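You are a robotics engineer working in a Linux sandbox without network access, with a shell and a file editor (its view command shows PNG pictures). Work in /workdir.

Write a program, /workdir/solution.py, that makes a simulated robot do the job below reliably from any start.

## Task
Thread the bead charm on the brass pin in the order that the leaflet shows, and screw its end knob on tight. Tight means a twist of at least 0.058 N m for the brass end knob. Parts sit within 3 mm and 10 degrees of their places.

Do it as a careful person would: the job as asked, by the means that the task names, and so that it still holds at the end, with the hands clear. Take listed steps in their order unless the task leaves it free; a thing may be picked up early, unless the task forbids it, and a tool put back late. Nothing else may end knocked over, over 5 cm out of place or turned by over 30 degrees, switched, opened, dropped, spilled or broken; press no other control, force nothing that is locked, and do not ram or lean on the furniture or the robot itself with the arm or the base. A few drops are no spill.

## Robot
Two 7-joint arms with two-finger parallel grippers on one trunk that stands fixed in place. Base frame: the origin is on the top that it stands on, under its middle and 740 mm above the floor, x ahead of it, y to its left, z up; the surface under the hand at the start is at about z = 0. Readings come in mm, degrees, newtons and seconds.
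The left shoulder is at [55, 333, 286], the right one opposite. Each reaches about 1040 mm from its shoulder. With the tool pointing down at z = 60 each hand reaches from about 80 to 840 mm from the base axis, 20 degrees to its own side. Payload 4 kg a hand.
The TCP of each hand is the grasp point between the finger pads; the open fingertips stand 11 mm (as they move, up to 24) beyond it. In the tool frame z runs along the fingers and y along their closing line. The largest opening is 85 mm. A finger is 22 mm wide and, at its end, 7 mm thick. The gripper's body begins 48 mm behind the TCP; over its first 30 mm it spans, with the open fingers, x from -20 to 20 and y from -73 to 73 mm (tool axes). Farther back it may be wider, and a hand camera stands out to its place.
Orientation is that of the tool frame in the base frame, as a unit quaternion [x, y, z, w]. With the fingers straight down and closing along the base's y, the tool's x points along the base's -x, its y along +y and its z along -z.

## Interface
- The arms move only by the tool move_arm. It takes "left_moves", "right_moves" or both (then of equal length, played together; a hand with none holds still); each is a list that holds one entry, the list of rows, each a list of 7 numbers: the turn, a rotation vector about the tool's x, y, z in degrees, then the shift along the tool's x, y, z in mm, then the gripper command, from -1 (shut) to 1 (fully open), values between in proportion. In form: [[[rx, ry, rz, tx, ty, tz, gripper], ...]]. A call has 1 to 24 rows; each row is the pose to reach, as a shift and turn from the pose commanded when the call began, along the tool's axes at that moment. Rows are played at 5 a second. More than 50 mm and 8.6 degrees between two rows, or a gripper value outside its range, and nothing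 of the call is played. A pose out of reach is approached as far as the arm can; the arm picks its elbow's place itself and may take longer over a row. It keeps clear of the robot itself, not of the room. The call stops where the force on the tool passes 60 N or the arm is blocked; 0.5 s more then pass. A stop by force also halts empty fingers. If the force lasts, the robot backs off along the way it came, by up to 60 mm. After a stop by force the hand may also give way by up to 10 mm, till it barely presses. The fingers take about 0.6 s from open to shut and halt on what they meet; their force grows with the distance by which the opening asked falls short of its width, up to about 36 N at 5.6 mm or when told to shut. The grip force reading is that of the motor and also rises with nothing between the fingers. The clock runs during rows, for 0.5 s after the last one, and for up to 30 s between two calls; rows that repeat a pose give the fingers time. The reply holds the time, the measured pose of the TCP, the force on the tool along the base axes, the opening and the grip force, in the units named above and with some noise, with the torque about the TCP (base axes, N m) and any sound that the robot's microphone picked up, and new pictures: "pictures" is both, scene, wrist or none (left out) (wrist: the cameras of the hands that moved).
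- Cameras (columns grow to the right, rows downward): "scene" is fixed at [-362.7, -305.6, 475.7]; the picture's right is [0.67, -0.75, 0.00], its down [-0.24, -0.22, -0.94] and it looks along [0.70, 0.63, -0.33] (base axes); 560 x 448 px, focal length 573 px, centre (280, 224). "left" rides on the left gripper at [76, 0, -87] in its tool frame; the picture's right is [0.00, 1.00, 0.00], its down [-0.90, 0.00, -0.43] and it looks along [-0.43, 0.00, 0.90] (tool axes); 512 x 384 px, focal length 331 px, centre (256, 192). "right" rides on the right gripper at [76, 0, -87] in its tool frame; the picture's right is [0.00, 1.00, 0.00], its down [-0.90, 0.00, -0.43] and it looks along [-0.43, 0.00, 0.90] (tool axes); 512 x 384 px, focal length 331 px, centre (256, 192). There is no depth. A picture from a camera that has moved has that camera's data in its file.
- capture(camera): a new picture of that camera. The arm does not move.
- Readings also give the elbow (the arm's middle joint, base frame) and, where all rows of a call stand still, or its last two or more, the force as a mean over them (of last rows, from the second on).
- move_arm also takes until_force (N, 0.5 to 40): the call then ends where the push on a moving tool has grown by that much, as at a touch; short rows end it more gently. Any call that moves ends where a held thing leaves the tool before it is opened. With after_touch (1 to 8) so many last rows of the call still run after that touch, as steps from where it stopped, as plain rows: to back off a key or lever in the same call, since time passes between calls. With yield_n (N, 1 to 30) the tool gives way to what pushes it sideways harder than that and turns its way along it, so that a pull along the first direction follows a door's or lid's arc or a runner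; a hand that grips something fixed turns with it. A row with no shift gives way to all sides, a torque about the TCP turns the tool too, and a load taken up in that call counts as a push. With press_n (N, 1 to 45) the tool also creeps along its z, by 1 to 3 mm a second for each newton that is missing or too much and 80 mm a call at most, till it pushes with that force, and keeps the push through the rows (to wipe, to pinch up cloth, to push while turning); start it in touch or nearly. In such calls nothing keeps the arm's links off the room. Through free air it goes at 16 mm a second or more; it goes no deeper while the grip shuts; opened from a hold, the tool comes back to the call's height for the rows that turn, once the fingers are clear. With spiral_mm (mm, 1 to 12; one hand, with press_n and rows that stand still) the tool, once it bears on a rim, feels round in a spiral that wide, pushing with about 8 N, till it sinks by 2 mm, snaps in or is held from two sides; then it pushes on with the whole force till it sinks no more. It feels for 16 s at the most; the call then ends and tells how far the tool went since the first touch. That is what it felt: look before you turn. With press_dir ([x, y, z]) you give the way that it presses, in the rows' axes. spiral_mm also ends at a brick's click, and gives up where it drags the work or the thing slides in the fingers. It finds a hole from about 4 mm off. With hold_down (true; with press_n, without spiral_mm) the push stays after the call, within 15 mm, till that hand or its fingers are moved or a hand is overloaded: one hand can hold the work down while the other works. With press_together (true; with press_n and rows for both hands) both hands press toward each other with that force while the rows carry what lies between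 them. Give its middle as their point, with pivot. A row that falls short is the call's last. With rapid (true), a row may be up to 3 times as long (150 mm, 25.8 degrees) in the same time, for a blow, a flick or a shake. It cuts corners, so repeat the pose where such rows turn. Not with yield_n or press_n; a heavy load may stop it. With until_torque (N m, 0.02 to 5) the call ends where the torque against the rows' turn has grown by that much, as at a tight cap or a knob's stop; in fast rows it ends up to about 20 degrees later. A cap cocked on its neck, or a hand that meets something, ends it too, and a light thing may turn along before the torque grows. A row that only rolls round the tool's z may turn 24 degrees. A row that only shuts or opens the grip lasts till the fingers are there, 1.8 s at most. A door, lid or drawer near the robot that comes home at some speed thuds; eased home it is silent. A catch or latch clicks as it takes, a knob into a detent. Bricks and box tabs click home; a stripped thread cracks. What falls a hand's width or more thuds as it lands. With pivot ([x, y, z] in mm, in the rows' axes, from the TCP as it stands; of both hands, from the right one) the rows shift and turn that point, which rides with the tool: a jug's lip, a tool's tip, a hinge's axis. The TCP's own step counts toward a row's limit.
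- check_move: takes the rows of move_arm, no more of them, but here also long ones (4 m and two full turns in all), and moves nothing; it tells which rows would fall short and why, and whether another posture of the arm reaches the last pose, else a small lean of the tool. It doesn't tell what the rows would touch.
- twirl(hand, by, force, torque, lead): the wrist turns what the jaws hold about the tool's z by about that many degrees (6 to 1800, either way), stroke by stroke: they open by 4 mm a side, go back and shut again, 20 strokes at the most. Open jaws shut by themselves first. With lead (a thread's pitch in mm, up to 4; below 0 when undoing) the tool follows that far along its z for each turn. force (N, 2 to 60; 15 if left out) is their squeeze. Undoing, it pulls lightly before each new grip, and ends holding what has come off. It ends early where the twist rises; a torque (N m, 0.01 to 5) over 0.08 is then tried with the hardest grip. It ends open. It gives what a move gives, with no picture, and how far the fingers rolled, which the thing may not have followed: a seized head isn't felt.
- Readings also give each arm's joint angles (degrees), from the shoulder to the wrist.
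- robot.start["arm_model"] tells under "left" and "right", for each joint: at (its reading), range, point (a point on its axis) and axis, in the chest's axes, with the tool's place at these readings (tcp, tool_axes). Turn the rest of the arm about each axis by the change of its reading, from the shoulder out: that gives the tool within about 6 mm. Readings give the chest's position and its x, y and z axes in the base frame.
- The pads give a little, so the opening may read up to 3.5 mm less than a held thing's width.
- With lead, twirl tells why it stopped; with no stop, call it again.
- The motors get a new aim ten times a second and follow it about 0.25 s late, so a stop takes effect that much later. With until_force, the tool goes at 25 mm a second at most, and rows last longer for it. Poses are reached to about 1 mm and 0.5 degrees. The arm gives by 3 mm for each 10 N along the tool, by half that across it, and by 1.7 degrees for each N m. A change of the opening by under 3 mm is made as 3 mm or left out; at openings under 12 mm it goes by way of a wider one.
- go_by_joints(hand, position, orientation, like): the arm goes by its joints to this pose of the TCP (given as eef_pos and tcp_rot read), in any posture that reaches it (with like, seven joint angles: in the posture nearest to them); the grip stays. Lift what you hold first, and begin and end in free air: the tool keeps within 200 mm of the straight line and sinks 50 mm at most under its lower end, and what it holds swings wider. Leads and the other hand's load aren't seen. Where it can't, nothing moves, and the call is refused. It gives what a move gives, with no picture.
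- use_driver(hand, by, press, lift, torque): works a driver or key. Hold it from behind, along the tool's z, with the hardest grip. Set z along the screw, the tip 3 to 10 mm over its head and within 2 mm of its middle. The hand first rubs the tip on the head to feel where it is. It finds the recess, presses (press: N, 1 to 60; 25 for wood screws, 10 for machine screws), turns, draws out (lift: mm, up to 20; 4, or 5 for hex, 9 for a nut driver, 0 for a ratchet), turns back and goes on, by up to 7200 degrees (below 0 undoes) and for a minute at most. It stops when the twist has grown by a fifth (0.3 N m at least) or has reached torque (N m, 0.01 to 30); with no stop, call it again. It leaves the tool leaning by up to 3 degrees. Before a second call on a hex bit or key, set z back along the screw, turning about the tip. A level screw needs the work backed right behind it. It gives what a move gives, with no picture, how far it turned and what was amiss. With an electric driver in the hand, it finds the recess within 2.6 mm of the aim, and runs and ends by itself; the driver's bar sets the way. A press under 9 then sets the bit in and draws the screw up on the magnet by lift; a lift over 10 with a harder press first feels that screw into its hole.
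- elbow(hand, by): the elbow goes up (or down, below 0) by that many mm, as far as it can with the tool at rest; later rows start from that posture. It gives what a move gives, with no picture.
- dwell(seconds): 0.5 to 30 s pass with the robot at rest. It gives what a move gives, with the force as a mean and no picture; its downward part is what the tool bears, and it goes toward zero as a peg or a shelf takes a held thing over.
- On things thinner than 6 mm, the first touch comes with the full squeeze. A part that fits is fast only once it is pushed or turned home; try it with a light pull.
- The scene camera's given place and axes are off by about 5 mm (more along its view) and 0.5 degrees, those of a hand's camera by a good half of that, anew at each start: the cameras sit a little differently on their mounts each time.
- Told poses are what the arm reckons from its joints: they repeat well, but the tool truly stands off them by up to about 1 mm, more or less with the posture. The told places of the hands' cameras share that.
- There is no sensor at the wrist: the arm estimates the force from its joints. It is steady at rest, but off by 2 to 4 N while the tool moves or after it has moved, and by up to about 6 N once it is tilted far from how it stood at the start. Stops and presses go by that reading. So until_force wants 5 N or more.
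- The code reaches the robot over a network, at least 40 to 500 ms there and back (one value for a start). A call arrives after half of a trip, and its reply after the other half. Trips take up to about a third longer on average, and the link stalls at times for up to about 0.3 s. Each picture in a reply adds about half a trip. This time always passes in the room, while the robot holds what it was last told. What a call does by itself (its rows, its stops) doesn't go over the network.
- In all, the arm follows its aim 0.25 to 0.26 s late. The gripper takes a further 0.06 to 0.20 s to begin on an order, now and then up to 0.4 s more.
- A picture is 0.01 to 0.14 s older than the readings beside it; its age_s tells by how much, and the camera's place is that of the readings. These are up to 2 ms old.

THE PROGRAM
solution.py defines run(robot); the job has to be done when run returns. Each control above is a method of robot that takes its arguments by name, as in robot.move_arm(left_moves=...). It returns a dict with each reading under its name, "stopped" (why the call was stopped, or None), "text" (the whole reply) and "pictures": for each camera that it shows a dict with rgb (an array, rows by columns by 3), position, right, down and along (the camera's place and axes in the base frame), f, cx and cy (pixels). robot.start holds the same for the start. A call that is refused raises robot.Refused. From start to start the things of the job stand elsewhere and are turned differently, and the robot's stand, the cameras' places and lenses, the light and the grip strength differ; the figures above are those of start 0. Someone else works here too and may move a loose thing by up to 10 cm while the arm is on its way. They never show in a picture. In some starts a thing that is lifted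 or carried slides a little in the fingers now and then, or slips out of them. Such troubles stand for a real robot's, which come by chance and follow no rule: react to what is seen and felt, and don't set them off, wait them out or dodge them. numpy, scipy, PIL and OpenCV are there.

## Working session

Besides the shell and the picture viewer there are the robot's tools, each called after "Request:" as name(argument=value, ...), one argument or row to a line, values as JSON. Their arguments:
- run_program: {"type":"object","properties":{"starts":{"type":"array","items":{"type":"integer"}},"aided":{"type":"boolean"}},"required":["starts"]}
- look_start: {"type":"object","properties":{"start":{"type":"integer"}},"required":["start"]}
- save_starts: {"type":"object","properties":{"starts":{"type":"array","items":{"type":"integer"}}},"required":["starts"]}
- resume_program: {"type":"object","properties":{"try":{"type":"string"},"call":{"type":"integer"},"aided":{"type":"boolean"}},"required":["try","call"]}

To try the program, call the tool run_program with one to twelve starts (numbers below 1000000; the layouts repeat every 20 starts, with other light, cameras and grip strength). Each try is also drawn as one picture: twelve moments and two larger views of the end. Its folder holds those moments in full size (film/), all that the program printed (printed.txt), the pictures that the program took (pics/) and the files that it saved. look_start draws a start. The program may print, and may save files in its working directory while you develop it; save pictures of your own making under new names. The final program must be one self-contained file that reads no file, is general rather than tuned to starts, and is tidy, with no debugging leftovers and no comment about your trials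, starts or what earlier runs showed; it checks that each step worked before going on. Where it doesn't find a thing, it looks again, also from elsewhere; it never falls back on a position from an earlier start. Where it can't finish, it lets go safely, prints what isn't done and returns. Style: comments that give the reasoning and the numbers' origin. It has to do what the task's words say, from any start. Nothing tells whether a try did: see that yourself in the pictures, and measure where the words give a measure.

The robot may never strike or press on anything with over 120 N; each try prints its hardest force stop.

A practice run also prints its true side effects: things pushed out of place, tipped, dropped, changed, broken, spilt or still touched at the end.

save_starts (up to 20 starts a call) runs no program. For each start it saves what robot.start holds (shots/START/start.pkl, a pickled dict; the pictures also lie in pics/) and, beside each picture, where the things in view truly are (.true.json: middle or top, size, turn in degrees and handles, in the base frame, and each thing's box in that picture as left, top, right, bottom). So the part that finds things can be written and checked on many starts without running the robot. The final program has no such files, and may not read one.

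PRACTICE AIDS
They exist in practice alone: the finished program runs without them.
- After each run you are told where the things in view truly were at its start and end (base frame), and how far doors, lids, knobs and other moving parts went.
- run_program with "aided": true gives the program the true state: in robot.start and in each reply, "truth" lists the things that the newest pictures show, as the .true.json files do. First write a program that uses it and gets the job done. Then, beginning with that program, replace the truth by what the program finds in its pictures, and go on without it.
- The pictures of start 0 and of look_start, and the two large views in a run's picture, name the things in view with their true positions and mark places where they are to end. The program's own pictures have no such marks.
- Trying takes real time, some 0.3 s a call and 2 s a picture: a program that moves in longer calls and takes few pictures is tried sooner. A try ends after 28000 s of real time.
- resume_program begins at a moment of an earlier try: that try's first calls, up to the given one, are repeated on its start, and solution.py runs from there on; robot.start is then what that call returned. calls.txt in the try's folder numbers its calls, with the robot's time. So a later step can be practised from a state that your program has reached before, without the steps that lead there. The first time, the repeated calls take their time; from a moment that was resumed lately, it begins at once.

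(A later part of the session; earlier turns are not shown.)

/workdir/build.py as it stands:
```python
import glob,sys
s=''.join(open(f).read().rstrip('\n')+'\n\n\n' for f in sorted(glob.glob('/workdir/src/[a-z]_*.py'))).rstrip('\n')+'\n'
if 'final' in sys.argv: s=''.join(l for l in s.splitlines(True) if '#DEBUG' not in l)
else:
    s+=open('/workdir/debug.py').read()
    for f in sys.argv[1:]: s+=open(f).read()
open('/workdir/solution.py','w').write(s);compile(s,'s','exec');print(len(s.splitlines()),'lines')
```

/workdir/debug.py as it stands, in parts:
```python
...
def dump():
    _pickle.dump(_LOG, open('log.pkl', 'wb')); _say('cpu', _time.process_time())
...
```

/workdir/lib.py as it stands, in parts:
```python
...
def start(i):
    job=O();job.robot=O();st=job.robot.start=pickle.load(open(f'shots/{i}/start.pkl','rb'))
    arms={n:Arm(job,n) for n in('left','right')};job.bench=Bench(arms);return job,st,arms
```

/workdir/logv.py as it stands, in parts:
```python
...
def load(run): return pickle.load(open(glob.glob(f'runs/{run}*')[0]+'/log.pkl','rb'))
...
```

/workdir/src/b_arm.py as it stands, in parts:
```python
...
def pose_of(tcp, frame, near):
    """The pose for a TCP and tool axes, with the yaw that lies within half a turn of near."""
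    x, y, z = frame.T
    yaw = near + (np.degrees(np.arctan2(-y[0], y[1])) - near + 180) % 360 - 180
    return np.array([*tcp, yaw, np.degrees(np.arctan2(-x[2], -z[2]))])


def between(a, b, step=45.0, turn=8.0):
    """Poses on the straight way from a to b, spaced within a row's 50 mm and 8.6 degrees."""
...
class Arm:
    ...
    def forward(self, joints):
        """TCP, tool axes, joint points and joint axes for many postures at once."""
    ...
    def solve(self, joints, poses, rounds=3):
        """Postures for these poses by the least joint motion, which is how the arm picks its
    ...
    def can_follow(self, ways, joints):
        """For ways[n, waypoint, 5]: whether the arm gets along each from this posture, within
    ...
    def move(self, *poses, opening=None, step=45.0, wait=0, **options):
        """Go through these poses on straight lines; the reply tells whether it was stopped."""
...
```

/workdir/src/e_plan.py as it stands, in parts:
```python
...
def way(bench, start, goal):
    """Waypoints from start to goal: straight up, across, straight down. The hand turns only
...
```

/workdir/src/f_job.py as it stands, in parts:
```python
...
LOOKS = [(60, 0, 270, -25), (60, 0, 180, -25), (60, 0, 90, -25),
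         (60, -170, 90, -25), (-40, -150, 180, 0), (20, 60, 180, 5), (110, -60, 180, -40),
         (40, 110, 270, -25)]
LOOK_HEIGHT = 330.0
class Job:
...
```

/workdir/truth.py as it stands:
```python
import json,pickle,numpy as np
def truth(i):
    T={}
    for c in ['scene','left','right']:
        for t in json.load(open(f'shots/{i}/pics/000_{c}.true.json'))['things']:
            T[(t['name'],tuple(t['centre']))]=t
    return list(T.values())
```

View /workdir/runs/026_start1005/film.png

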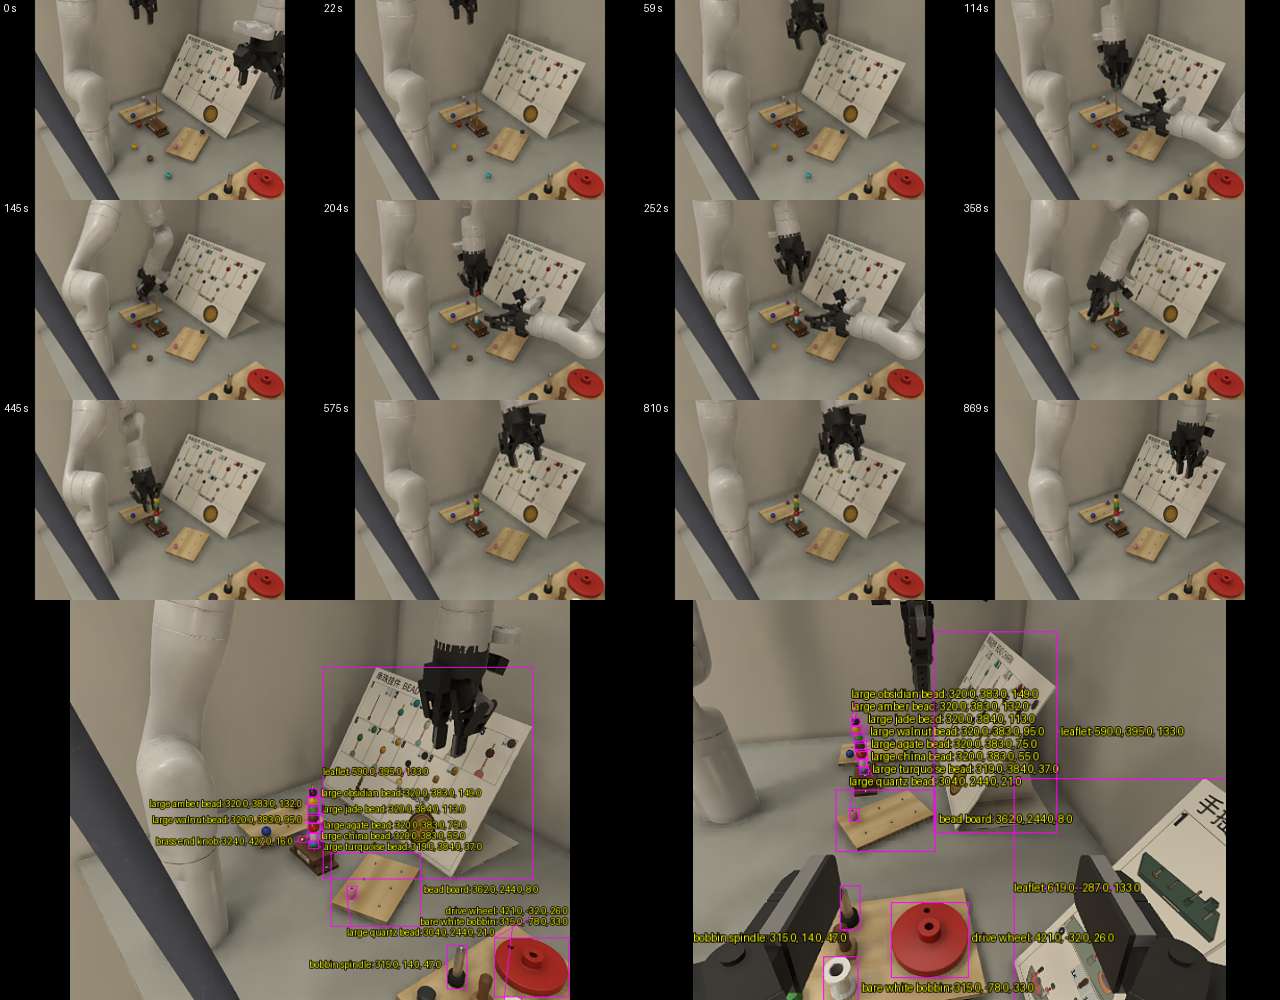

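```bash
cd /workdir && sed -n 185,339p runs/026_start1005/calls.txt | awk '{printf "%s %s %s | ", $1,$2,$4} NR%6==0{print ""}'; echo; python3 - <<'EOF'
import json,glob,numpy as np
for f in sorted(glob.glob('runs/026_start1005/pics/*_*t.json')):
    j=json.load(open(f)); n=int(f.split('/')[-1][:3])
    if n>230: print(f.split('/')[-1], np.round(np.array(j['position'])-[320,383,0]), np.round(j['along'],2), np.round(j['right'],1))
EOF
cat xres.py x3.py; ls runs | grep -E 'start(5|25|2|22)$'
```

```text
185 415.5 capture | 186 416.9 move_arm | 187 417.9 move_arm | 188 420.5 move_arm | 189 421.8 move_arm | 190 423.4 move_arm | 
191 424.6 move_arm | 192 425.0 capture | 193 429.2 move_arm | 194 432.1 move_arm | 195 432.5 capture | 196 436.0 move_arm | 
197 438.3 move_arm | 198 439.7 move_arm | 199 441.6 move_arm | 200 444.9 move_arm | 201 445.2 capture | 202 448.3 move_arm | 
203 450.5 move_arm | 204 451.9 move_arm | 205 453.7 move_arm | 206 457.8 move_arm | 207 458.1 capture | 208 461.3 move_arm | 
209 463.3 move_arm | 210 465.0 move_arm | 211 466.6 move_arm | 212 469.6 move_arm | 213 470.0 capture | 214 474.2 move_arm | 
215 474.5 capture | 216 478.7 move_arm | 217 479.0 capture | 218 501.8 move_arm | 219 504.1 move_arm | 220 504.4 capture | 
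221 508.6 move_arm | 222 508.9 capture | 223 511.4 go_by_joints | 224 513.7 go_by_joints | 225 516.2 go_by_joints | 226 520.4 move_arm | 
227 520.7 capture | 228 543.8 move_arm | 229 546.0 move_arm | 230 546.3 capture | 231 550.5 move_arm | 232 550.8 capture | 
233 555.1 move_arm | 234 555.4 capture | 235 574.8 move_arm | 236 575.1 capture | 237 585.0 move_arm | 238 585.3 capture | 
239 589.0 move_arm | 240 591.1 move_arm | 241 593.1 move_arm | 242 595.0 move_arm | 243 599.9 move_arm | 244 603.3 move_arm | 
245 603.6 capture | 246 607.9 move_arm | 247 608.2 capture | 248 610.6 go_by_joints | 249 612.9 go_by_joints | 250 615.4 go_by_joints | 
251 619.6 move_arm | 252 619.9 capture | 253 633.6 move_arm | 254 633.9 capture | 255 642.9 move_arm | 256 643.2 capture | 
257 646.3 move_arm | 258 648.6 move_arm | 259 650.0 move_arm | 260 651.8 move_arm | 261 657.0 move_arm | 262 658.4 move_arm | 
263 658.7 capture | 264 661.5 move_arm | 265 663.6 move_arm | 266 665.2 move_arm | 267 667.1 move_arm | 268 672.6 move_arm | 
269 674.0 move_arm | 270 674.3 capture | 271 677.5 move_arm | 272 679.9 move_arm | 273 681.5 move_arm | 274 683.3 move_arm | 
275 688.2 move_arm | 276 689.4 move_arm | 277 689.7 capture | 278 694.0 move_arm | 279 694.3 capture | 280 698.5 move_arm | 
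281 698.8 capture | 282 714.2 move_arm | 283 714.5 capture | 284 723.4 move_arm | 285 726.2 move_arm | 286 726.6 capture | 
287 730.1 move_arm | 288 732.4 move_arm | 289 733.8 move_arm | 290 735.6 move_arm | 291 740.6 move_arm | 292 742.1 move_arm | 
293 742.4 capture | 294 746.0 move_arm | 295 748.4 move_arm | 296 749.8 move_arm | 297 751.6 move_arm | 298 756.6 move_arm | 
299 756.9 capture | 300 760.8 move_arm | 301 763.1 move_arm | 302 764.5 move_arm | 303 766.5 move_arm | 304 770.4 move_arm | 
305 770.7 capture | 306 775.0 move_arm | 307 775.3 capture | 308 778.1 go_by_joints | 309 780.4 go_by_joints | 310 782.4 go_by_joints | 
311 784.9 go_by_joints | 312 789.0 move_arm | 313 789.4 capture | 314 810.0 move_arm | 315 810.3 capture | 316 819.3 move_arm | 
317 819.6 capture | 318 822.8 move_arm | 319 825.1 move_arm | 320 826.8 move_arm | 321 828.6 move_arm | 322 833.8 move_arm | 
323 835.2 move_arm | 324 835.5 capture | 325 838.9 move_arm | 326 841.2 move_arm | 327 842.6 move_arm | 328 844.5 move_arm | 
329 849.6 move_arm | 330 851.0 move_arm | 331 851.3 capture | 332 854.5 move_arm | 333 856.8 move_arm | 334 858.6 move_arm | 
335 860.4 move_arm | 336 863.0 move_arm | 337 865.3 go_by_joints | 338 868.0 go_by_joints | 339 869.2 go_by_joints | 
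232_left.json [  3. 153. 137.] [ 0.   -0.71 -0.7 ] [ 1. -0.  0.]
239_left.json [  3. 153. 136.] [ 0.   -0.71 -0.7 ] [ 1.  0. -0.]
245_left.json [-51. 136. 143.] [ 0.33 -0.57 -0.76] [ 0.9  0.5 -0. ]
252_left.json [ 61.  31. 440.] [-0.   -0.02 -1.  ] [ 1. -0. -0.]
254_left.json [ 92.  -4. 441.] [-0.01  0.01 -1.  ] [ 0. -1. -0.]
256_left.json [ 61. -35. 441.] [-0.  0. -1.] [-1. -0.  0.]
260_left.json [ 60.  29. 440.] [ 0. -0. -1.] [ 1. -0.  0.]
262_left.json [ 94.  -3. 441.] [-0.01 -0.01 -1.  ] [ 0. -1.  0.]
267_left.json [ 60. -36. 441.] [-0.  0. -1.] [-1. -0.  0.]
271_left.json [ 60.  28. 441.] [ 0.   -0.01 -1.  ] [ 1. -0.  0.]
273_left.json [ 92.  -3. 441.] [-0.01 -0.   -1.  ] [ 0. -1.  0.]
275_left.json [ 60. -36. 440.] [-0.    0.01 -1.  ] [-1.  0.  0.]
278_left.json [  60. -206.  441.] [ 0.    0.01 -1.  ] [-1.  0. -0.]
280_left.json [ -65. -497.  157.] [ 0.    0.43 -0.9 ] [-1.  0. -0.]
287_left.json [ 62.  29. 441.] [-0.   -0.01 -1.  ] [ 1. -0. -0.]
290_left.json [ 93.  -4. 441.] [-0.01  0.   -1.  ] [ 0. -1. -0.]
295_left.json [ 61. -35. 441.] [-0.    0.01 -1.  ] [-1.  0.  0.]
297_left.json [  61. -207.  440.] [ 0.    0.01 -1.  ] [-1. -0. -0.]
300_left.json [ -27. -488.  158.] [-0.22  0.37 -0.9 ] [-0.9 -0.5  0. ]
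307_left.json [   1. -450.  158.] [-0.37  0.21 -0.9 ] [-0.5 -0.9  0. ]
314_left.json [   9. -413.  158.] [-0.43 -0.   -0.9 ] [ 0. -1.  0.]
322_left.json [ 62.  29. 441.] [-0.   -0.01 -1.  ] [ 1. -0. -0.]
324_left.json [ 93.  -4. 441.] [-0.01 -0.   -1.  ] [-0. -1.  0.]
326_left.json [ 60. -36. 441.] [ 0.    0.01 -1.  ] [-1. -0. -0.]
329_left.json [  60. -206.  441.] [ 0.    0.01 -1.  ] [-1. -0. -0.]
332_left.json [   1. -383.  159.] [-0.37 -0.22 -0.9 ] [ 0.5 -0.9  0. ]
339_left.json [ -30. -351.  157.] [-0.22 -0.38 -0.9 ] [ 0.9 -0.5 -0. ]
346_left.json [ -28. -354.  157.] [-0.22 -0.37 -0.9 ] [ 0.9 -0.5 -0. ]
352_left.json [ 61.  28. 442.] [-0. -0. -1.] [ 1. -0. -0.]
354_left.json [ 94.  -4. 440.] [-0.01 -0.   -1.  ] [ 0. -1.  0.]
360_left.json [ 61. -36. 441.] [-0.    0.01 -1.  ] [-1. -0.  0.]
363_left.json [  60. -206.  440.] [-0.    0.01 -1.  ] [-1. -0.  0.]
365_left.json [ -64. -498.  156.] [ 0.    0.43 -0.9 ] [-1. -0. -0.]
372_left.json [ -25. -476.  158.] [-0.22  0.37 -0.9 ] [-0.9 -0.5 -0. ]
379_left.json [   0. -450.  158.] [-0.38  0.22 -0.9 ] [-0.5 -0.9 -0. ]


def resumed(robot, n_done, pin, right_at="watch"):
    job = Job(robot); job.left.yaw = 270; job.right.yaw = -78; job.right_at = right_at
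    job.bench.pin = np.array(pin, float)
    job.left.go(raised(job.left.pose), opening=85, wait=3)
    robot.start["pictures"] = {n: robot.capture(camera=n)["pictures"][n] for n in ("left", "right")}
    job.done = BEADS[:n_done]; job.bench.stack += sum(k.height for k in job.done)
    stack = job.bench.stack; init = Bench.__init__
    def patched(self, arms): init(self, arms); self.stack = stack
    Bench.__init__ = patched
    job.calibrate(); job.place_right("park"); job.survey()
    return job
def run(robot):
    try:
        job = resumed(robot, 7, (320, 183))
        job.mount(KNOB)
        job.recover(); job.left_to_work(); job.go_home(job.left, HOMES["left"][0])
    finally:
        dump()
015_start22
015_start25
016_start22
019_start22
019_start25
```

```bash
cd /workdir && python3 - <<'EOF'
import cv2,numpy as np
d='runs/026_start1005/pics/'
a=[cv2.resize(cv2.imread(d+n+'.png'),None,fx=1.3,fy=1.3,interpolation=cv2.INTER_CUBIC) for n in ('232_left','245_left','252_left','278_left','280_left','314_left')]
cv2.imwrite('v/a.png',np.vstack([np.hstack(a[:3]),np.hstack(a[3:])]))
EOF
grep -n -i -E "knob|RETRY" runs/019_start25/notes.txt | tail -30 | cut -c1-260
```

```text
151:[603] done end knob
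```

View /workdir/v/a.png

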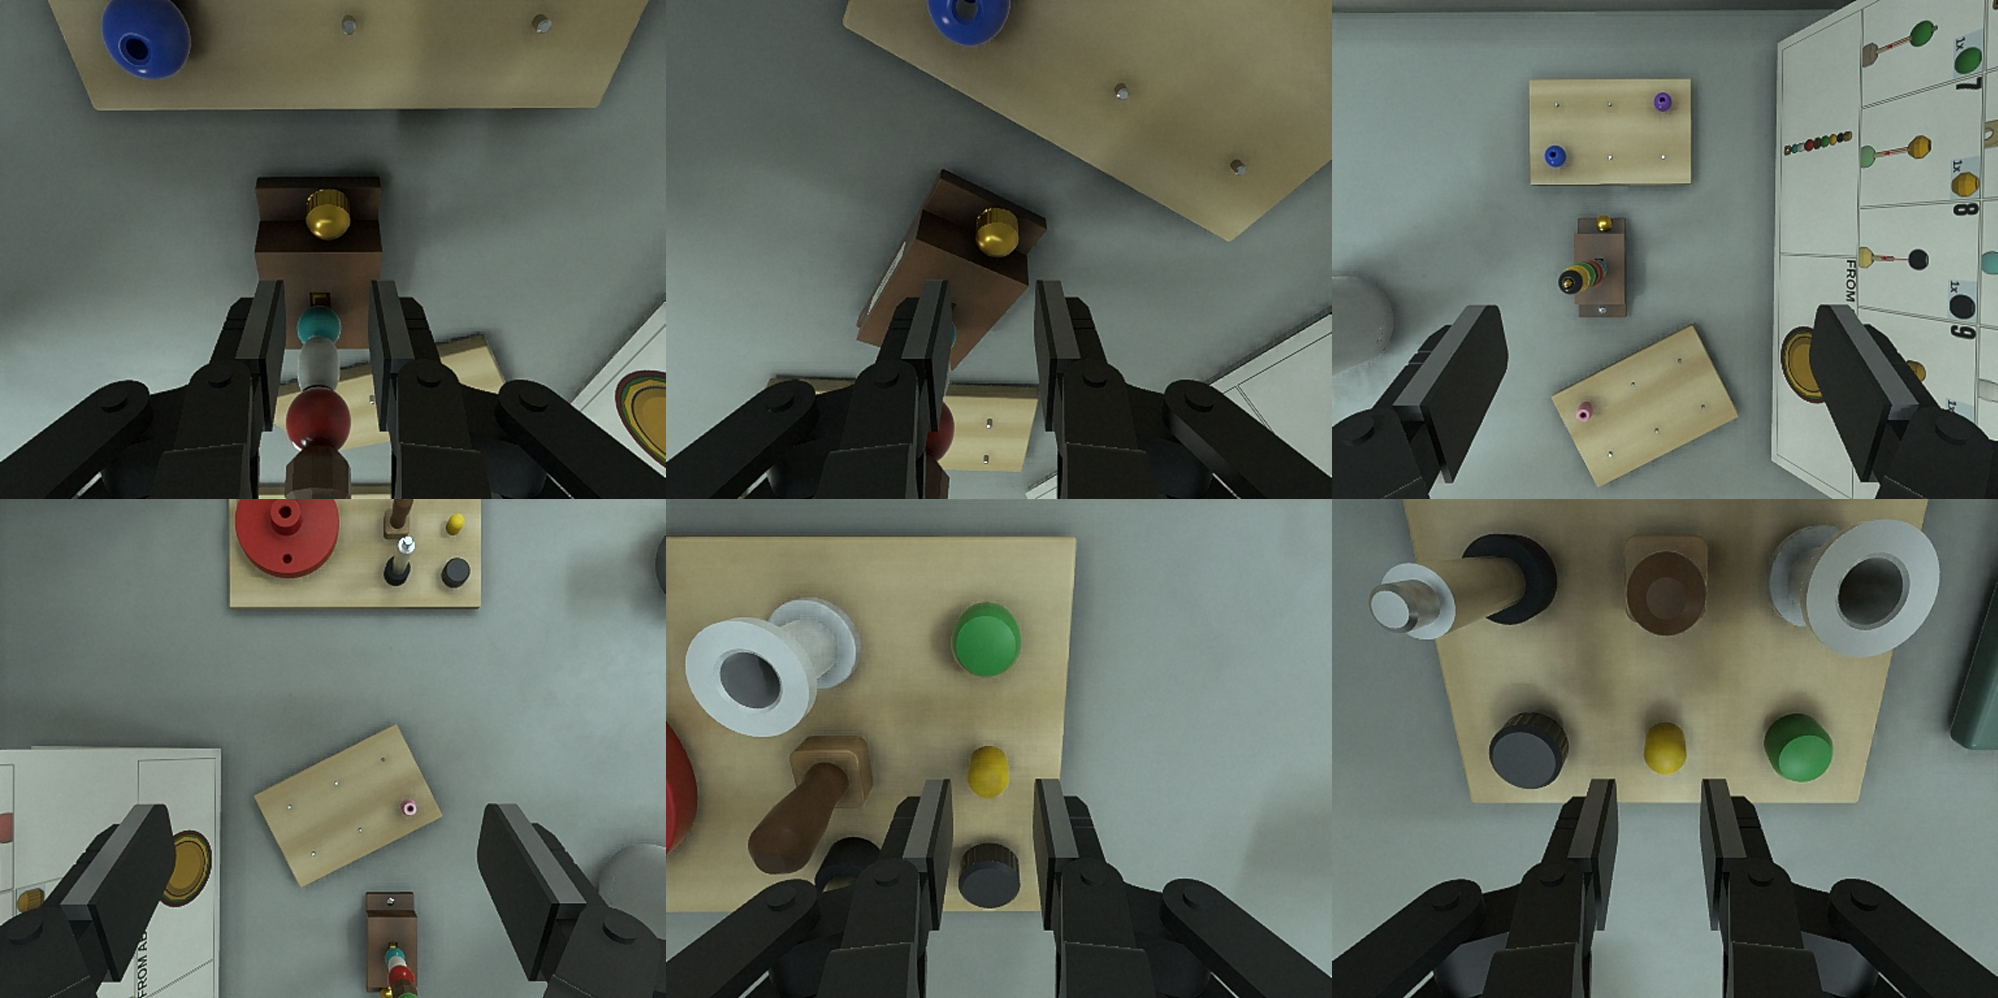

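```bash
cd /workdir && sed -n 118,151p runs/019_start25/notes.txt | cut -c1-240; head -12 runs/019_start25/notes.txt | cut -c1-700; cat lib.py; cat ptest.py
```

```text
[348] grasp left <[324.  436.6  35.8 270.   20. ] off [-2.3  0.  21.9] up 20 False>
[352] #183 view 35 left
[352] close [<end [324.4 427.   15.9]  s=0.85>] 0.47 1
[352]       truth [([324.0, 427.0, 16.0], 0)]
[360] release [392.   120.66  29.3  270.    20.  ]
[371] grasp left <[391.8 111.9  26.  270.    0. ] off [ 0.   0.  17.5] up 0 True>
[375] #195 view 36 left
[375] close [<end [392.2 112.    8.4]  s=0.73>] 0.48 1
[375]       truth [([391.0, 112.0, 8.0], 0)]
[389] #203 view 37 left
[389] #204 view 38 right
[389] aim [320.08 382.87 191.3 ] [<end [320.7 383.3 191. ]  s=0.76> <end [319.7 382.7 190.8]  s=0.76>] [[320.57 383.26 162.96] [319.82 383.13 163.04]]
[389] met [320.17 383.07 190.68] [320.19 383.24 162.99] [0.08 -0.10] [ 0.19  0.1  18.13] [ 0.   0.  17.5]
[389]       truth [([320.0, 383.0, 190.0], 0)]
[393] #208 move_arm: stopped in row 6 (left hand): the force on the tool changed by as much as was asked; the commanded pose now li [320.0, 383.5, 187.2] 16.0
[393] fed [320.12 382.97 189.62 270.     0.  ] [320.   383.5  187.2  270.16   0.  ] 2.42
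[402] #209 twirl: fingers rolled: 176.0 [320.0, 382.4, 187.1] 25.2
[417] #212 twirl: fingers rolled: 176.0 [319.1, 383.9, 186.8] 24.8
[432] #215 twirl: fingers rolled: 176.0 [320.3, 383.2, 185.3] 24.8
[446] #218 twirl: fingers rolled: 176.0 [319.3, 383.8, 185.9] 24.8
[461] #221 twirl: fingers rolled: 176.0 [319.1, 383.7, 185.7] 24.8
[476] #224 twirl: fingers rolled: 176.0 [319.8, 382.9, 185.5] 25.2
[491] #227 twirl: fingers rolled: 176.0 [319.8, 382.8, 184.7] 25.2
[506] #230 twirl: fingers rolled: 176.0 [320.1, 382.8, 184.4] 25.2
[521] #233 twirl: fingers rolled: 176.0 [319.8, 383.8, 184.8] 24.8
[536] #236 twirl: fingers rolled: 176.0 [319.3, 383.0, 183.5] 25.2
[551] #239 twirl: fingers rolled: 176.0 [319.2, 382.7, 183.6] 24.8
[566] #242 twirl: fingers rolled: 176.0 [319.2, 382.8, 183.2] 24.8
[586] #245 twirl: fingers rolled: 71.0 | stopped: the twist at the wrist rose to the torque asked for [319.8, 383.4, 183.1] 24.8
[600] #247 twirl: fingers rolled: 2.0 | stopped: the twist at the wrist rose to the torque asked for [320.0, 383.9, 182.7] 24.8
[603] #250 view 39 right
[603] on pin [320.19 383.24 164.49] [<end [320.  383.3 164.6]  s=0.75>] [-0.59  0.25 -0.96] 0.52
[603]       truth [([320.0, 383.0, 165.0], 0)]
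[603] done end knob
[12] SWING off [ 18.   5.  -5. 111.  10.  37.  20.] [22.3, 4.9, 0.3, 111.1, 8.8, 36.7, 21.1]
[15] SWING off [  0.   0.   0. 125.  20.   0.  20.] [11.2, -0.4, 11.2, 125.4, 16.9, -0.1, 23.0]
[39] #18 view 0 left
[43] #20 view 1 left
[47] #22 view 2 left
[51] #24 view 3 left
[51] survey [322. 381.] 645.00 [495.00 0.01] [ 0.1  -0.26  0.04] 2 0 [<end [324.  426.9  16. ]  s=0.76> <china [394.6 599.4  10. ]  s=0.81> <quartz [305.1 243.6  21. ]  s=0.84> <obsidian [437.3 253.1  18.5]  s=0.96> <walnut [207.6 255.7   9. ]  s=0.93> <amber [194.1 335.6   9. ]  s=1.00> <agate [271.9 436.9  10.5]  s=1.08> <turquoise [212.9 160.8   8. ]  s=1.04> <jade [228.7 622.    9.5]  s=1.04> <amethyst [381.8 544.4  19. ]  s=1.07> <glass [277.9 492.1  20.5]  s=1.08>]
[51] cost 0.66 0.92 140 22
[51] cost 0.69 0.94 140 21
[51] grasp left <[212.9 161.1  26.9  90.    5. ] off [ 2.   0.  18.8] up 5 True>
[85] #26 view 4 left
[85] close [<turquoise [212.9 160.5   7.8]  s=0.98>] 0.80 1
import pickle,sys,time,glob,json,os
exec(''.join(open(f).read() for f in sorted(glob.glob('/workdir/src/[a-z]_*.py'))))
exec(open('/workdir/debug.py').read())
from truth import truth
np.set_printoptions(precision=1,suppress=True,linewidth=200)
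class O:pass
def kind_of(n):
    if n.startswith('large') or n=='brass end knob': return [k for k in BEADS+[KNOB] if k.name==n.split(' ',1)[1]][0]
def start(i):
    job=O();job.robot=O();st=job.robot.start=pickle.load(open(f'shots/{i}/start.pkl','rb'))
    arms={n:Arm(job,n) for n in('left','right')};job.bench=Bench(arms);return job,st,arms
from lib import *
def setup(i):
    r=O();r.start=pickle.load(open(f'shots/{i}/start.pkl','rb'));job=Job(r);b=job.bench;T=truth(i)
    b.pin=np.array([t for t in T if t['name']=='brass bead pin'][0]['centre'][:2]);b.wall=b.pin[1]+264
    lf=[t for t in T if t['name']=='leaflet'];b.leaflet=(lf[0]['centre'][0]-93 if lf else b.pin[0]+195,0)
    b.set_boards([(tuple(t['centre'][:2]),(104,160),t['yaw']) for t in T if t['name']=='bead board']+[((b.pin[0]+20,b.pin[1]-372),(230,160),0)])
    for t in T:
        k=kind_of(t['name'])
        if k:
            a=UP if t.get('tilt',0) not in range(20,160) else np.array([.6,.13,.79]);b.parts[k.name]=Part(k,np.array(t['centre']),unit(a),1)
    return job
def setq(a,q,yaw):
    a.joints=np.array(q,float);t,f,_,_=a.forward(a.joints[None]);a.tcp,a.frame,a.yaw=t[0],f[0],yaw
def watch(job,a):
    t,f,p,_=a.forward(a.joints[None]);b=job.bench
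    if b.wall-p[0,3:,1].max()<60 and a.name=='left':job.log.append(f'!wall{b.wall-p[0,3:,1].max():.0f}')
def hop(job,a,q):
    b=job.bench;t,f,p,_=a.forward(np.linspace(a.joints,q,8))
    c=np.array([lattice(*zip(lo*[1,0,1]-hi*[0,1,0],hi)).reshape(-1,3) for lo,hi in hand_boxes(36)]).reshape(-1,3)
    x,y,z=(f@c.T+t[:,:,None]).transpose(1,0,2)
    if b.wall-y.max()<15:job.log.append(f'!handwall{b.wall-y.max():.0f}')
    if z.min()<190:job.log.append(f'!low{a.name}{z.min():.0f}')
    if b.pin is not None and (b.leaflet_x(y,np.minimum(z,270))-x).min()<30:job.log.append('!leaf')
def fake(job):
    def call(name,**k):
        if name=='go_by_joints':
            a=job.bench.arms[k['hand']];hop(job,a,k['like']);setq(a,k['like'],a.yaw);job.log.append('s'+k['hand'][0]);watch(job,a);return {'stopped':None}
        if name=='move_arm':
            a=job.left if 'left_moves' in k else job.right;p0,F=a.tcp.copy(),a.frame.copy();y=a.yaw
            for r in k[a.name+'_moves'][0]:
                a.tcp=p0+F@np.array(r[3:6]);a.frame=F@Rotation.from_rotvec(r[:3],degrees=True).as_matrix();P=a.pose
                q,pts,sh=a.solve(a.joints[None],P[None]);a.joints=q[0];watch(job,a)
                if sh[0]>3 or (a.joints<a.limits[:,0]).any() or (a.joints>a.limits[:,1]).any(): job.log.append(f'!{a.name}{np.round(P)}{np.round(a.joints)}')
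            return {'stopped':None}
    job.call=call;job.log=[]
if __name__=='__main__':
  for i in map(int,sys.argv[1:]):
    t0=time.time();job=setup(i);b=job.bench;fake(job);L=job.left;L.view=lambda:1
    pin=b.pin;b.pin=None;job.place_right('park');b.pin=pin
    first=np.array([340,230,330,180,-25.]);job.go_home(L,LEFT_LOOKING);L.go(first);pre=[l for l in job.log if l[0]=='!']
    job.log=pre;job.log.append(''.join(str(job.look_from(l) or 0) for l in LOOKS[:3]))
    for kind in BEADS[:7]+[KNOB]:
        job.log.append('| '+kind.name[:3])
        if kind.name not in b.parts:continue
        for n in range(3):
            part=b.parts[kind.name]
            try:arm,g=job.hover(part,[])
            except Retry:job.log.append('XXXXX '+str(part.centre));break
            job.log.append(f"{arm.name[0]}{g.pose[4]:.0f}/r{min(9,b.hand_room(g.pose[None],g.opening,part)[0]):.0f}"+('' if g.ready else '*'))
            arm.go(g.pose);keep=arm.joints,arm.yaw,len(job.log)
            job.go_home(arm,HOMES[arm.name][0]);job.log[keep[2]:]=[l for l in job.log[keep[2]:] if l[0]=='!'];setq(arm,*keep[:2])
            job.held=arm,part,g;arm.width=2*kind.radius;del b.parts[kind.name]
            if g.ready:
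                job.travel(L,holding_at(np.append(b.pin,190),g.offset,270,g.upright));job.place_right('watch');L.go(raised(L.pose));break
            job.set_down();job.left_to_work()
        b.stack+=kind.height
    job.left_to_work();job.log.append('  '+''.join(str(job.look_from(l) or 0) for l in LOOKS))
    print(i,' '.join(job.log)[:420],f'{time.time()-t0:.0f}s',flush=True)
```

```bash
cd /workdir && cat > x4.py <<'EOF'


def run(robot):
    try:
        job = Job(robot); L = job.left; L.yaw = 270; job.right.yaw = -100; job.right_at = "park"
        b = job.bench; b.pin = np.array([321.0, 233.0]); b.wall = 497.0; b.leaflet = (508.0, 0.08)
        print('start', L.joints, L.pose, robot.start.get('left_elbow'))
        for look in LOOKS[1:3]:
            goal = np.array([*(b.pin + look[:2]), LOOK_HEIGHT, *look[2:]])
            W = way(b, L.pose, goal)
            print('look', look, 'can', L.can_follow(W[None], L.joints))
            todo, last = [], L.pose
            for p in W[1:]:
                todo += between(last, p); last = todo[-1]
            q = L.joints[None]
            for p in todo:
                q, pts, sh = L.solve(q, p[None])
                print('  plan', np.round(p), np.round(q[0]), np.round(pts[0, 3]))
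            r = L.move(*W[1:])
            print('  got', r['stopped'], np.round(L.pose), L.joints, r['left_elbow'], r['clock'])
            print(r['text'][:900])
    finally:
        dump()
EOF
python3 build.py x4.py
```

```text
1584 lines
```

Request:
resume_program(
  try="026_start1002",
  call=130,
)

```text
start 1002: the program ran to its end; ended at 386 s after 2 calls; force stops 0; side effects: none; picture: runs/027_start1002/film.png
truly, at the start (base frame, mm): large turquoise bead middle [276.0, 244.0, 8.0], turned -21.0 degrees; large china bead middle [450.0, 200.0, 10.0], turned -78.0 degrees; large agate bead middle [194.0, 55.0, 11.0], turned 86.0 degrees; large walnut bead middle [404.0, 212.0, 9.0], turned 120.0 degrees; large jade bead middle [314.0, 371.0, 21.0], turned 88.0 degrees; large amber bead middle [345.0, 346.0, 9.0], turned -30.0 degrees; large obsidian bead middle [287.0, 169.0, 7.0], turned -31.0 degrees; brass end knob middle [434.0, 376.0, 8.0], turned 155.0 degrees; brass bead pin middle [320.0, 233.0, 86.0], turned -90.0 degrees; large amethyst bead middle [319.0, 409.0, 19.0], turned -106.0 degrees; large glass bead middle [204.0, 388.0, 21.0], turned -106.0 degrees; bead board middle [262.0, 399.0, 8.0], turned -106.0 degrees; bobbin spindle middle [315.0, -136.0, 47.0], turned -90.0 degrees; bead board middle [330.0, 98.0, 8.0], turned -90.0 degrees; large quartz bead middle [278.0, 124.0, 21.0], turned -90.0 degrees; crank handle middle [315.0, -182.0, 40.0], turned -90.0 degrees
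truly, at the end (base frame, mm): large turquoise bead middle [320.0, 233.0, 37.0], turned -168.0 degrees; large china bead middle [450.0, 200.0, 10.0], turned -78.0 degrees; large agate bead middle [194.0, 55.0, 11.0], turned 86.0 degrees; large walnut bead middle [404.0, 212.0, 9.0], turned 120.0 degrees; large jade bead middle [314.0, 371.0, 21.0], turned 88.0 degrees; large amber bead middle [345.0, 346.0, 9.0], turned -30.0 degrees; large obsidian bead middle [287.0, 169.0, 7.0], turned -31.0 degrees; brass end knob middle [434.0, 376.0, 8.0], turned 155.0 degrees; brass bead pin middle [320.0, 233.0, 86.0], turned -90.0 degrees; crank handle middle [315.0, -182.0, 40.0], turned -90.0 degrees; drive wheel middle [421.0, -182.0, 26.0], turned -90.0 degrees; bare white bobbin middle [315.0, -228.0, 33.0], turned -90.0 degrees; leaflet middle [602.0, 215.0, 133.0], turned -95.0 degrees; bobbin spindle middle [315.0, -136.0, 47.0], turned -90.0 degrees; spooler parts board middle [355.0, -182.0, 12.0], turned -90.0 degrees; large quartz bead middle [278.0, 124.0, 21.0], turned -90.0 degrees
] [-24. 377. 696.]
  plan [381. 233. 330. 165. -25.] [ 28. -14.   8. 119.   6.  49.  -8.] [-26. 382. 694.]
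  plan [381. 233. 330. 158. -25.] [ 31. -14.  13. 119.   2.  49.   4.] [-25. 387. 694.]
  plan [381. 233. 330. 150. -25.] [ 34. -14.  19. 119.  -2.  50.  17.] [-21. 391. 694.]
  plan [381. 233. 330. 143. -25.] [ 37. -14.  25. 118.  -6.  52.  29.] [-15. 394. 695.]
  plan [381. 233. 330. 135. -25.] [ 40. -13.  30. 117. -10.  54.  41.] [ -7. 393. 697.]
  plan [381. 233. 330. 128. -25.] [ 42. -12.  36. 116. -13.  57.  52.] [  4. 390. 699.]
  plan [381. 233. 330. 120. -25.] [ 44. -10.  41. 115. -17.  60.  64.] [ 16. 383. 701.]
  plan [381. 233. 330. 113. -25.] [ 46.  -7.  46. 113. -20.  64.  75.] [ 31. 371. 704.]
  plan [381. 233. 330. 105. -25.] [ 47.  -4.  50. 111. -23.  69.  86.] [ 47. 355. 706.]
  plan [381. 233. 330.  98. -25.] [ 47.  -1.  53. 108. -26.  73.  97.] [ 66. 336. 707.]
  plan [381. 233. 330.  90. -25.] [ 46.   3.  55. 106. -28.  78. 107.] [ 85. 316. 706.]
  plan [381. 233. 330.  90. -25.] [ 46.   3.  55. 106. -28.  78. 107.] [ 85. 316. 706.]
  plan [381. 233. 330.  90. -25.] [ 46.   3.  55. 106. -28.  78. 107.] [ 85. 316. 706.]
#2 [385.9] move_arm ['the left upper arm leant on something, up to 53 N', 'stopped in row 10 (left hand): the arm was blocked (upper arm on something outside); the commanded pose is now the measured one']
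  got stopped in row 10 (left hand): the arm was blocked (upper arm on something outside); the commanded pose is now the measured one [382. 238. 325. 138. -24.] [ 55.  -15.9  40.2 118.4  -0.8  52.   28.1] [2.0, 425.1, 691.9] 385.9
clock: 385.9
left_eef_pos: [382.1, 237.5, 324.6]
left_tcp_rot: [0.914, -0.348, 0.197, 0.073]
left_wrist_force: [-0.9, 0.7, -1.0]
left_torque: [-0.32, -0.18, 0.08]
left_width: 85.1
left_finger_force: 0.0
left_joint angles: [55.0, -15.9, 40.2, 118.4, -0.8, 52.0, 28.1]
left_elbow: [2.0, 425.1, 691.9]
right_eef_pos: [424.1, -220.1, 336.8]
right_tcp_rot: [0.586, 0.493, 0.494, -0.412]
right_wrist_force: [0.2, 0.4, -0.3]
right_torque: [0.32, 0.06, -0.2]
right_width: 30.7
right_finger_force: 0.0
right_joint angles: [-23.5, 28.1, 10.9, 120.3, 112.2, -97.3, -27.3]
right_elbow: [241.0, -415.0, 656.1]
left joints allow a turn about the tool's z of: [230.0, -220.0]
the left upper arm leant on something, up to 53 N
chest position: [-0.0, 0.2, 285.8]
chest axes: [[1.0, 0.0, 0.0], [0.0, 1.0, 0.0], [0.0, 0.0, 1.0]]
hardest press of base, trunk or arm so far: 48 N
stops so far: 1
stopped in row 10 (left h
```

```bash
cd /workdir && head -32 runs/027_start1002/printed.txt | cut -c1-200; cat simik.py | head -60; ls runs/*/log.pkl | wc -l; grep -l "ELBOW" runs/*/notes.txt; grep -h "ELBOW" runs/02*/notes.txt | head
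```

```text
start [  20.5   14.2  -18.9   92.3   23.4   91.2 -132.3] [382.3  230.9  329.1  269.83 -24.99] [157.1, 299.9, 694.1]
look (60, 0, 180, -25) can [ True]
  plan [382. 231. 329. 270. -25.] [  21.   14.  -19.   93.   24.   91. -133.] [155. 301. 695.]
  plan [382. 231. 329. 270. -25.] [  21.   14.  -19.   93.   24.   91. -133.] [155. 301. 695.]
  plan [382. 231. 329. 262. -25.] [  20.   12.  -20.   95.   25.   88. -127.] [143. 306. 698.]
  plan [382. 231. 329. 255. -25.] [  20.   10.  -21.   97.   26.   85. -121.] [129. 312. 701.]
  plan [382. 231. 329. 247. -25.] [  19.    8.  -23.  100.   27.   82. -115.] [114. 318. 703.]
  plan [382. 232. 329. 240. -25.] [  18.    6.  -23.  103.   27.   79. -108.] [ 98. 324. 705.]
  plan [382. 232. 329. 232. -25.] [  17.    3.  -24.  105.   27.   75. -101.] [ 81. 330. 706.]
  plan [382. 232. 330. 225. -25.] [ 16.   1. -23. 107.  27.  72. -93.] [ 63. 336. 707.]
  plan [382. 232. 330. 217. -25.] [ 15.  -2. -23. 110.  25.  68. -84.] [ 45. 340. 706.]
  plan [381. 232. 330. 210. -25.] [ 14.  -5. -21. 112.  24.  64. -75.] [ 27. 345. 705.]
  plan [381. 232. 330. 202. -25.] [ 14.  -7. -19. 114.  21.  60. -64.] [ 10. 349. 703.]
  plan [381. 233. 330. 195. -25.] [ 14.  -9. -16. 115.  18.  57. -53.] [ -4. 352. 701.]
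  plan [381. 233. 330. 187. -25.] [ 15. -11. -12. 117.  15.  54. -42.] [-16. 356. 699.]
  plan [381. 233. 330. 180. -25.] [ 16. -12.  -8. 118.  11.  52. -30.] [-24. 361. 697.]
  plan [381. 233. 330. 180. -25.] [ 16. -12.  -8. 118.  11.  52. -30.] [-24. 361. 697.]
  plan [381. 233. 330. 180. -25.] [ 16. -12.  -8. 118.  11.  52. -30.] [-24. 361. 697.]
  got None [381. 233. 330. 180. -25.] [ 23.9 -12.1  -2.5 118.2  13.7  52.  -33.2] [-18.9, 370.9, 696.9] 382.6
clock: 382.6
left_eef_pos: [381.2, 233.3, 329.9]
left_tcp_rot: [0.976, 0.003, 0.218, -0.002]
left_wrist_force: [-0.7, 0.6, -0.6]
left_mean force: [-0.68, 0.66, -0.61]
left_torque: [-0.03, -0.17, -0.03]
left_width: 85.1
left_finger_force: 0.2
left_joint angles: [23.9, -12.1, -2.5, 118.2, 13.7, 52.0, -33.2]
left_elbow: [-18.9, 370.9, 696.9]
right_eef_pos: [424.1, -220.0, 336.9]
right_tcp_rot: [0.586, 0.493, 0.494, -0.413]
right_wrist_force: [0.3, 1.0, 0.3]
from explib import *
import pickle,re,sys
np.set_printoptions(precision=1,suppress=True,linewidth=200)
s=pickle.load(open('shots/9/start.pkl','rb'));c=np.array(s['chest position'])
for run in sys.argv[1:]:
 for hand in('left','right'):
  m=s['arm_model'][hand];prev=None
  for l in open(run+'/printed.txt'):
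    if l.startswith('jump '+hand):prev=None
    if not l.startswith(hand+' t'):continue
    q=np.array(eval(re.search(r'J (\[.*?\])',l).group(1)))
    if prev is not None and 'stop None' in l:
        p0,R0,_,_=fk(m,c,prev);p1,R1,pts,_=fk(m,c,q);w=Rot.from_matrix(R1@R0.T).as_rotvec();qq=prev
        if np.linalg.norm(p1-p0)>60 or np.linalg.norm(w)>.3:
          for t in np.linspace(0,1,21)[1:]: qq=ik(m,c,p0+(p1-p0)*t,Rot.from_rotvec(w*t).as_matrix()@R0,qq)
          print(hand,prev,'->',q,'model',qq,'elbow err',fk(m,c,qq)[2][3]-pts[3])
    prev=q
31
runs/015_start22/notes.txt
runs/023_start20/notes.txt
[904] ELBOW near wall 68.10000000000002 [-10.0, 34.2, -36.9, 108.0, -26.9, 68.8, 129.2]
```

```bash
cd /workdir && cat > el.py <<'EOF'
from lib import *
def load():
    M=[]
    for f in sorted(glob.glob('runs/*/log.pkl')):
        L=pickle.load(open(f,'rb')); prev=None
        for e in L:
            if e[0]!='call': continue
            _,name,args,rep,arms=e
            if name=='move_arm' and prev is not None:
                for h in('left','right'):
                    if h+'_moves' in args and not rep.get('stopped'):
                        rows=np.array(args[h+'_moves'][0]); q0,p0,F0=prev[h]; q1=arms[h][0]
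                        if np.abs(q1-q0).max()>8:
                            P=p0+rows[:,3:6]@F0.T; R=F0@Rotation.from_rotvec(rows[:,:3],degrees=True).as_matrix()
                            M.append(dict(f=f,h=h,q0=q0,q1=q1,P=P,R=R,p0=p0,F0=F0,t=rep['clock'],elbow=np.array(rep[h+'_elbow'])))
            prev=arms
    return M
if __name__=='__main__':
    M=load();pickle.dump(M,open('moves.pkl','wb'));print(len(M))
    job,st,arms=start(0)
    print(arms['left'].limits.T, arms['left'].at, arms['right'].at)
    out=[]
    for m in M:
        a=arms[m['h']];q=m['q0'][None].copy();near=0
        for p,R in zip(m['P'],m['R']):
            q,pts,sh=a.solve(q,pose_of(p,R,0)[None])
        e=a.forward(m['q1'][None])[2][0,3]
        out.append((np.linalg.norm(e-pts[0,3]),m,q[0],e-pts[0,3]))
    for h in('left','right'):
        d=np.array([o[0] for o in out if o[1]['h']==h]);print(h,len(d),np.percentile(d,[50,75,90,95,99,100]))
    for d,m,q,e in sorted([o for o in out if o[1]['h']=='left'],key=lambda o:-o[0])[:40]:
        print(m['f'][5:-8],int(m['t']),np.round(m['q0']),'->',np.round(m['q1']),'pred',np.round(q),np.round(e))
EOF
time python3 el.py; nproc
```

```text
1840
[[-175. -126. -175.    2. -175. -117. -175.]
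 [ 175.  126.  175.  145.  175.  117.  175.]] [ -61.5  -30.   -33.5  113.3  -16.1   92.5 -148.8] [ 51.   27.9  -0.2  78.1   0.1  74.  128.7]
left 1827 [ 84.8 196.3 268.3 322.1 399.1 609.2]
right 13 [121.4 183.5 288.5 316.  337.3 342.7]
024_start20 734 [83. 49. -7. 89. 33. 70. 31.] -> [ 55.   8.   5. 115.  -1.  55.   5.] pred [104.  97.   6. 154. -20. -95. -48.] [132. 363. 471.]
024_start20 832 [ 68.  36.  -3. 106.   2.  39. -92.] -> [ 58.  -3.  15. 131. -17.  32.  40.] pred [ 99.  89.  48. 122.  19. -72. -58.] [ 50. 437. 421.]
023_start20 644 [ 52.  45. -22.  91.  21.  48.   7.] -> [ 35.  13. -40. 119.  42.  56.  71.] pred [ 64.  91. -20.   5.  39.  93.  65.] [-115.  328.  416.]
023_start20 838 [ 45.  44.   1. 110. -56.  51. -34.] -> [ 48.   8.  -3. 114.   1.  55.  -3.] pred [113.  81.  42. 120.  -3. -49. -58.] [198. 346. 355.]
021_start31 561 [ 67.  50.  41.  92. -13.  50. -87.] -> [ 65.   1.  36. 136. -51.  16.  68.] pred [ 53.  76.  32. 104.  13. -36. -49.] [-240.  317.  324.]
023_start20 793 [ 40.  43.   1. 110. -56.  51. -34.] -> [ 47.  10.  -3. 112.   1.  56.  -9.] pred [100.  79.  43. 126.   3. -66. -51.] [116. 361. 335.]
021_start31 652 [ 65.  42.  21.  97. -38.  51. 121.] -> [ 81.  16.  50. 110. -12.  65.  24.] pred [ 48.  84.  39.  29. -64. 117. -30.] [-260.  190.  363.]
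024_start20 851 [107.  19.  27. 114.  30.  61.  61.] -> [106.  47.  22.  99.  22.  52.  54.] pred [155. -32. 110.  85.  -6.  99. 112.] [-288. -377.  -72.]
024_start20 688 [  78.   36.   -0.  119.   83.   20. -122.] -> [ 48.  16. -14. 106.  14.  68.  42.] pred [ 57.  83. -41.   3.  40.  94.   8.] [-152.  264.  352.]
023_start20 1127 [  6.   3.   5. 105. -26.  73.  96.] -> [ 46.  33.   1. 109.  -1.  38. -14.] pred [ 33. -31.  19. 119.   4.  42. 188.] [ 343. -285.   -7.]
015_start24 84 [-20. -27. -41. 120. -10.  57. -18.] -> [ 20.  -8.  15. 115. -24.  72.  92.] pred [ -1.  54. -50.  89.  46.  59. -62.] [-390.    9.  167.]
019_start24 86 [-22. -22. -43. 118.  -7.  55. -19.] -> [ 12.  -4.   8. 112. -26.  72.  94.] pred [  2.  57. -50.  81.  46.  63. -60.] [-379.   18.  188.]
021_start34 96 [ 49.  26. -20. 133.  21.  25.   3.] -> [ 30.   5. -15. 119.  -9.  60. -61.] pred [ 78.  63.  18. 148.  30. -33.  -5.] [-49. 352. 227.]
020_start27 399 [ 32.  24. -21.  98.  -0.  79. -24.] -> [ 66.  58. -32.  83.  36.  90.   0.] pred [ 18.  -1. -44. 128.  16.  38. -46.] [ 162. -332. -196.]
021_start31 736 [ 94.  27.  89. 124. -31.  60. -79.] -> [ 47.   8.  20. 123.  -4.  50.  62.] pred [  85.   64.  119.  124.  -52.   96. -195.] [ -1. 334. 234.]
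023_start20 1053 [ 58.  37. -15. 104.  14.  40. -81.] -> [ 32.  22. -34. 102.  19.  74.  21.] pred [ 48.  78. -30.  44.  36.  87.   8.] [-149.  223.  301.]
020_start27 390 [  61.   31.  -11.  117.   10.   32. -149.] -> [ 32.  24. -21.  98.  -0.  79. -24.] pred [ 20.  81. -45.  70.  27.  74. -49.] [-244.   55.  314.]
021_start31 83 [-34. -15. -54. 114.  -4.  52. -20.] -> [  0.   3.  -2. 104. -26.  73.  95.] pred [  1.  61. -51.  73.  47.  68. -53.] [-341.    2.  210.]
021_start31 627 [88. 62. 31. 64. -3. 84. 47.] -> [ 92.  22.  23. 103.  20.  52.  95.] pred [83. 78. 29. 58. -6. 74. 46.] [-60. 249. 306.]
019_start22 364 [ 39.  47. -38.  97.  24.  59. 136.] -> [  5.   6. -32. 118.   0.  57.  91.] pred [68. 58. 13. 68. -7. 84. 11.] [-103.  331.  197.]
023_start20 877 [ 44.  43.   3. 112. -59.  51. -32.] -> [50. 35. -4. 84.  2. 96. -1.] pred [ 55.  90.   3.  19.  -8. 101.  -8.] [-85. 163. 347.]
023_start20 1006 [ 33.  26. -37.  99.  21.  80.  11.] -> [ 43.  54. -20.  82.  -9.  71. -42.] pred [-52. -17. -37. 120. -50.  89. 113.] [ 335. -133. -152.]
019_start26 400 [   7.   -7.   -4.  129.   -1.   58. -101.] -> [  26.   33.   -9.  113.    9.   35. -131.] pred [  3. -23.   0.  96.  26. 107. -85.] [ 371. -111.  -37.]
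021_start34 87 [-32. -15. -51. 114.  -4.  52. -19.] -> [  2.   3.   0. 105. -26.  74.  96.] pred [ 12.  58. -51.  79.  47.  65. -70.] [-327.   73.  195.]
024_start20 670 [ 66.  41.  -6. 108.  35.  21. -62.] -> [ 57.  24. -19.  96.  21.  51. -46.] pred [100.  70.  31. 116.  10. -21. -68.] [163. 252. 242.]
020_start27 88 [-34. -15. -54. 114.  -4.  51. -20.] -> [  2.   4.   0. 104. -26.  73.  95.] pred [ -5.  59. -51.  77.  47.  65. -51.] [-329.  -34.  197.]
019_start26 435 [-22. -23. -34. 121.  -9.  54.  -9.] -> [  8.  -3.  24. 111. -23.  80. 112.] pred [-14.  53. -42.  85.  39.  58. -38.] [-339.  -80.  162.]
019_start22 340 [ 54.  34. -18. 112.  17.  36. -83.] -> [ 18.   6. -26. 118.  -1.  54.  51.] pred [ 14.  59. -58.  92.  47.  52.  42.] [-313.   73.  199.]
018_start20 1096 [-29. -14. -50. 114.  -2.  51. -22.] -> [  6.   3.   4. 105. -26.  73.  96.] pred [ -7.  57. -54.  89.  37.  69. -54.] [-325.  -48.  187.]
018_start20 891 [-29. -14. -51. 114.  -1.  52. -22.] -> [  6.   3.   4. 105. -26.  73.  96.] pred [ -7.  57. -54.  89.  37.  69. -54.] [-324.  -49.  186.]
018_start20 824 [-29. -13. -51. 114.  -1.  52. -23.] -> [  6.   3.   4. 105. -26.  73.  96.] pred [ -7.  57. -53.  89.  36.  69. -54.] [-323.  -47.  184.]
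018_start20 1162 [-29. -14. -51. 114.  -1.  52. -22.] -> [  7.   3.   5. 105. -26.  73.  96.] pred [ -7.  57. -54.  89.  37.  69. -54.] [-321.  -50.  185.]
020_start23 200 [-22. -23. -33. 121.  -9.  54.  -9.] -> [  2.   3.   9. 104. -26.  77. 104.] pred [ 12.  56. -51.  86.  37.  64. -70.] [-318.   69.  183.]
018_start20 1028 [-30. -13. -52. 114.  -0.  52. -24.] -> [  8.   3.   6. 105. -27.  73.  97.] pred [ -7.  56. -52.  89.  35.  69. -53.] [-322.  -48.  182.]
020_start26 94 [-17. -24. -19. 124.  -9.  55.   1.] -> [ 14.  -4.  30. 111. -22.  80. 110.] pred [ -3.  50. -37. 103.   7.  62. -44.] [-342.  -10.  147.]
019_start26 93 [-16. -24. -19. 124.  -8.  55.   0.] -> [ 15.  -4.  30. 111. -22.  80. 110.] pred [ -2.  50. -36. 104.   6.  61. -44.] [-342.   -8.  147.]
018_start20 604 [-34. -15. -53. 114.  -4.  52. -19.] -> [  2.   3.   0. 105. -27.  73.  96.] pred [-114.  -52.  -84.   75.  -31.  117. -116.] [-108.  314.  166.]
024_start20 606 [-34. -15. -54. 114.  -4.  52. -19.] -> [  0.   3.  -2. 104. -26.  73.  96.] pred [-115.  -52.  -84.   75.  -31.  117. -117.] [-105.  315.  166.]
018_start20 961 [-29. -14. -51. 114.  -1.  51. -23.] -> [  6.   3.   5. 105. -27.  73.  97.] pred [ -7.  56. -52.  89.  36.  69. -53.] [-320.  -48.  182.]
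023_start20 598 [-33. -15. -53. 114.  -4.  52. -19.] -> [  2.   3.  -0. 105. -26.  73.  96.] pred [-115.  -52.  -85.   75.  -30.  116. -117.] [-107.  313.  164.]
2
real	0m19.795s
user	0m19.337s
sys	0m0.336s
```

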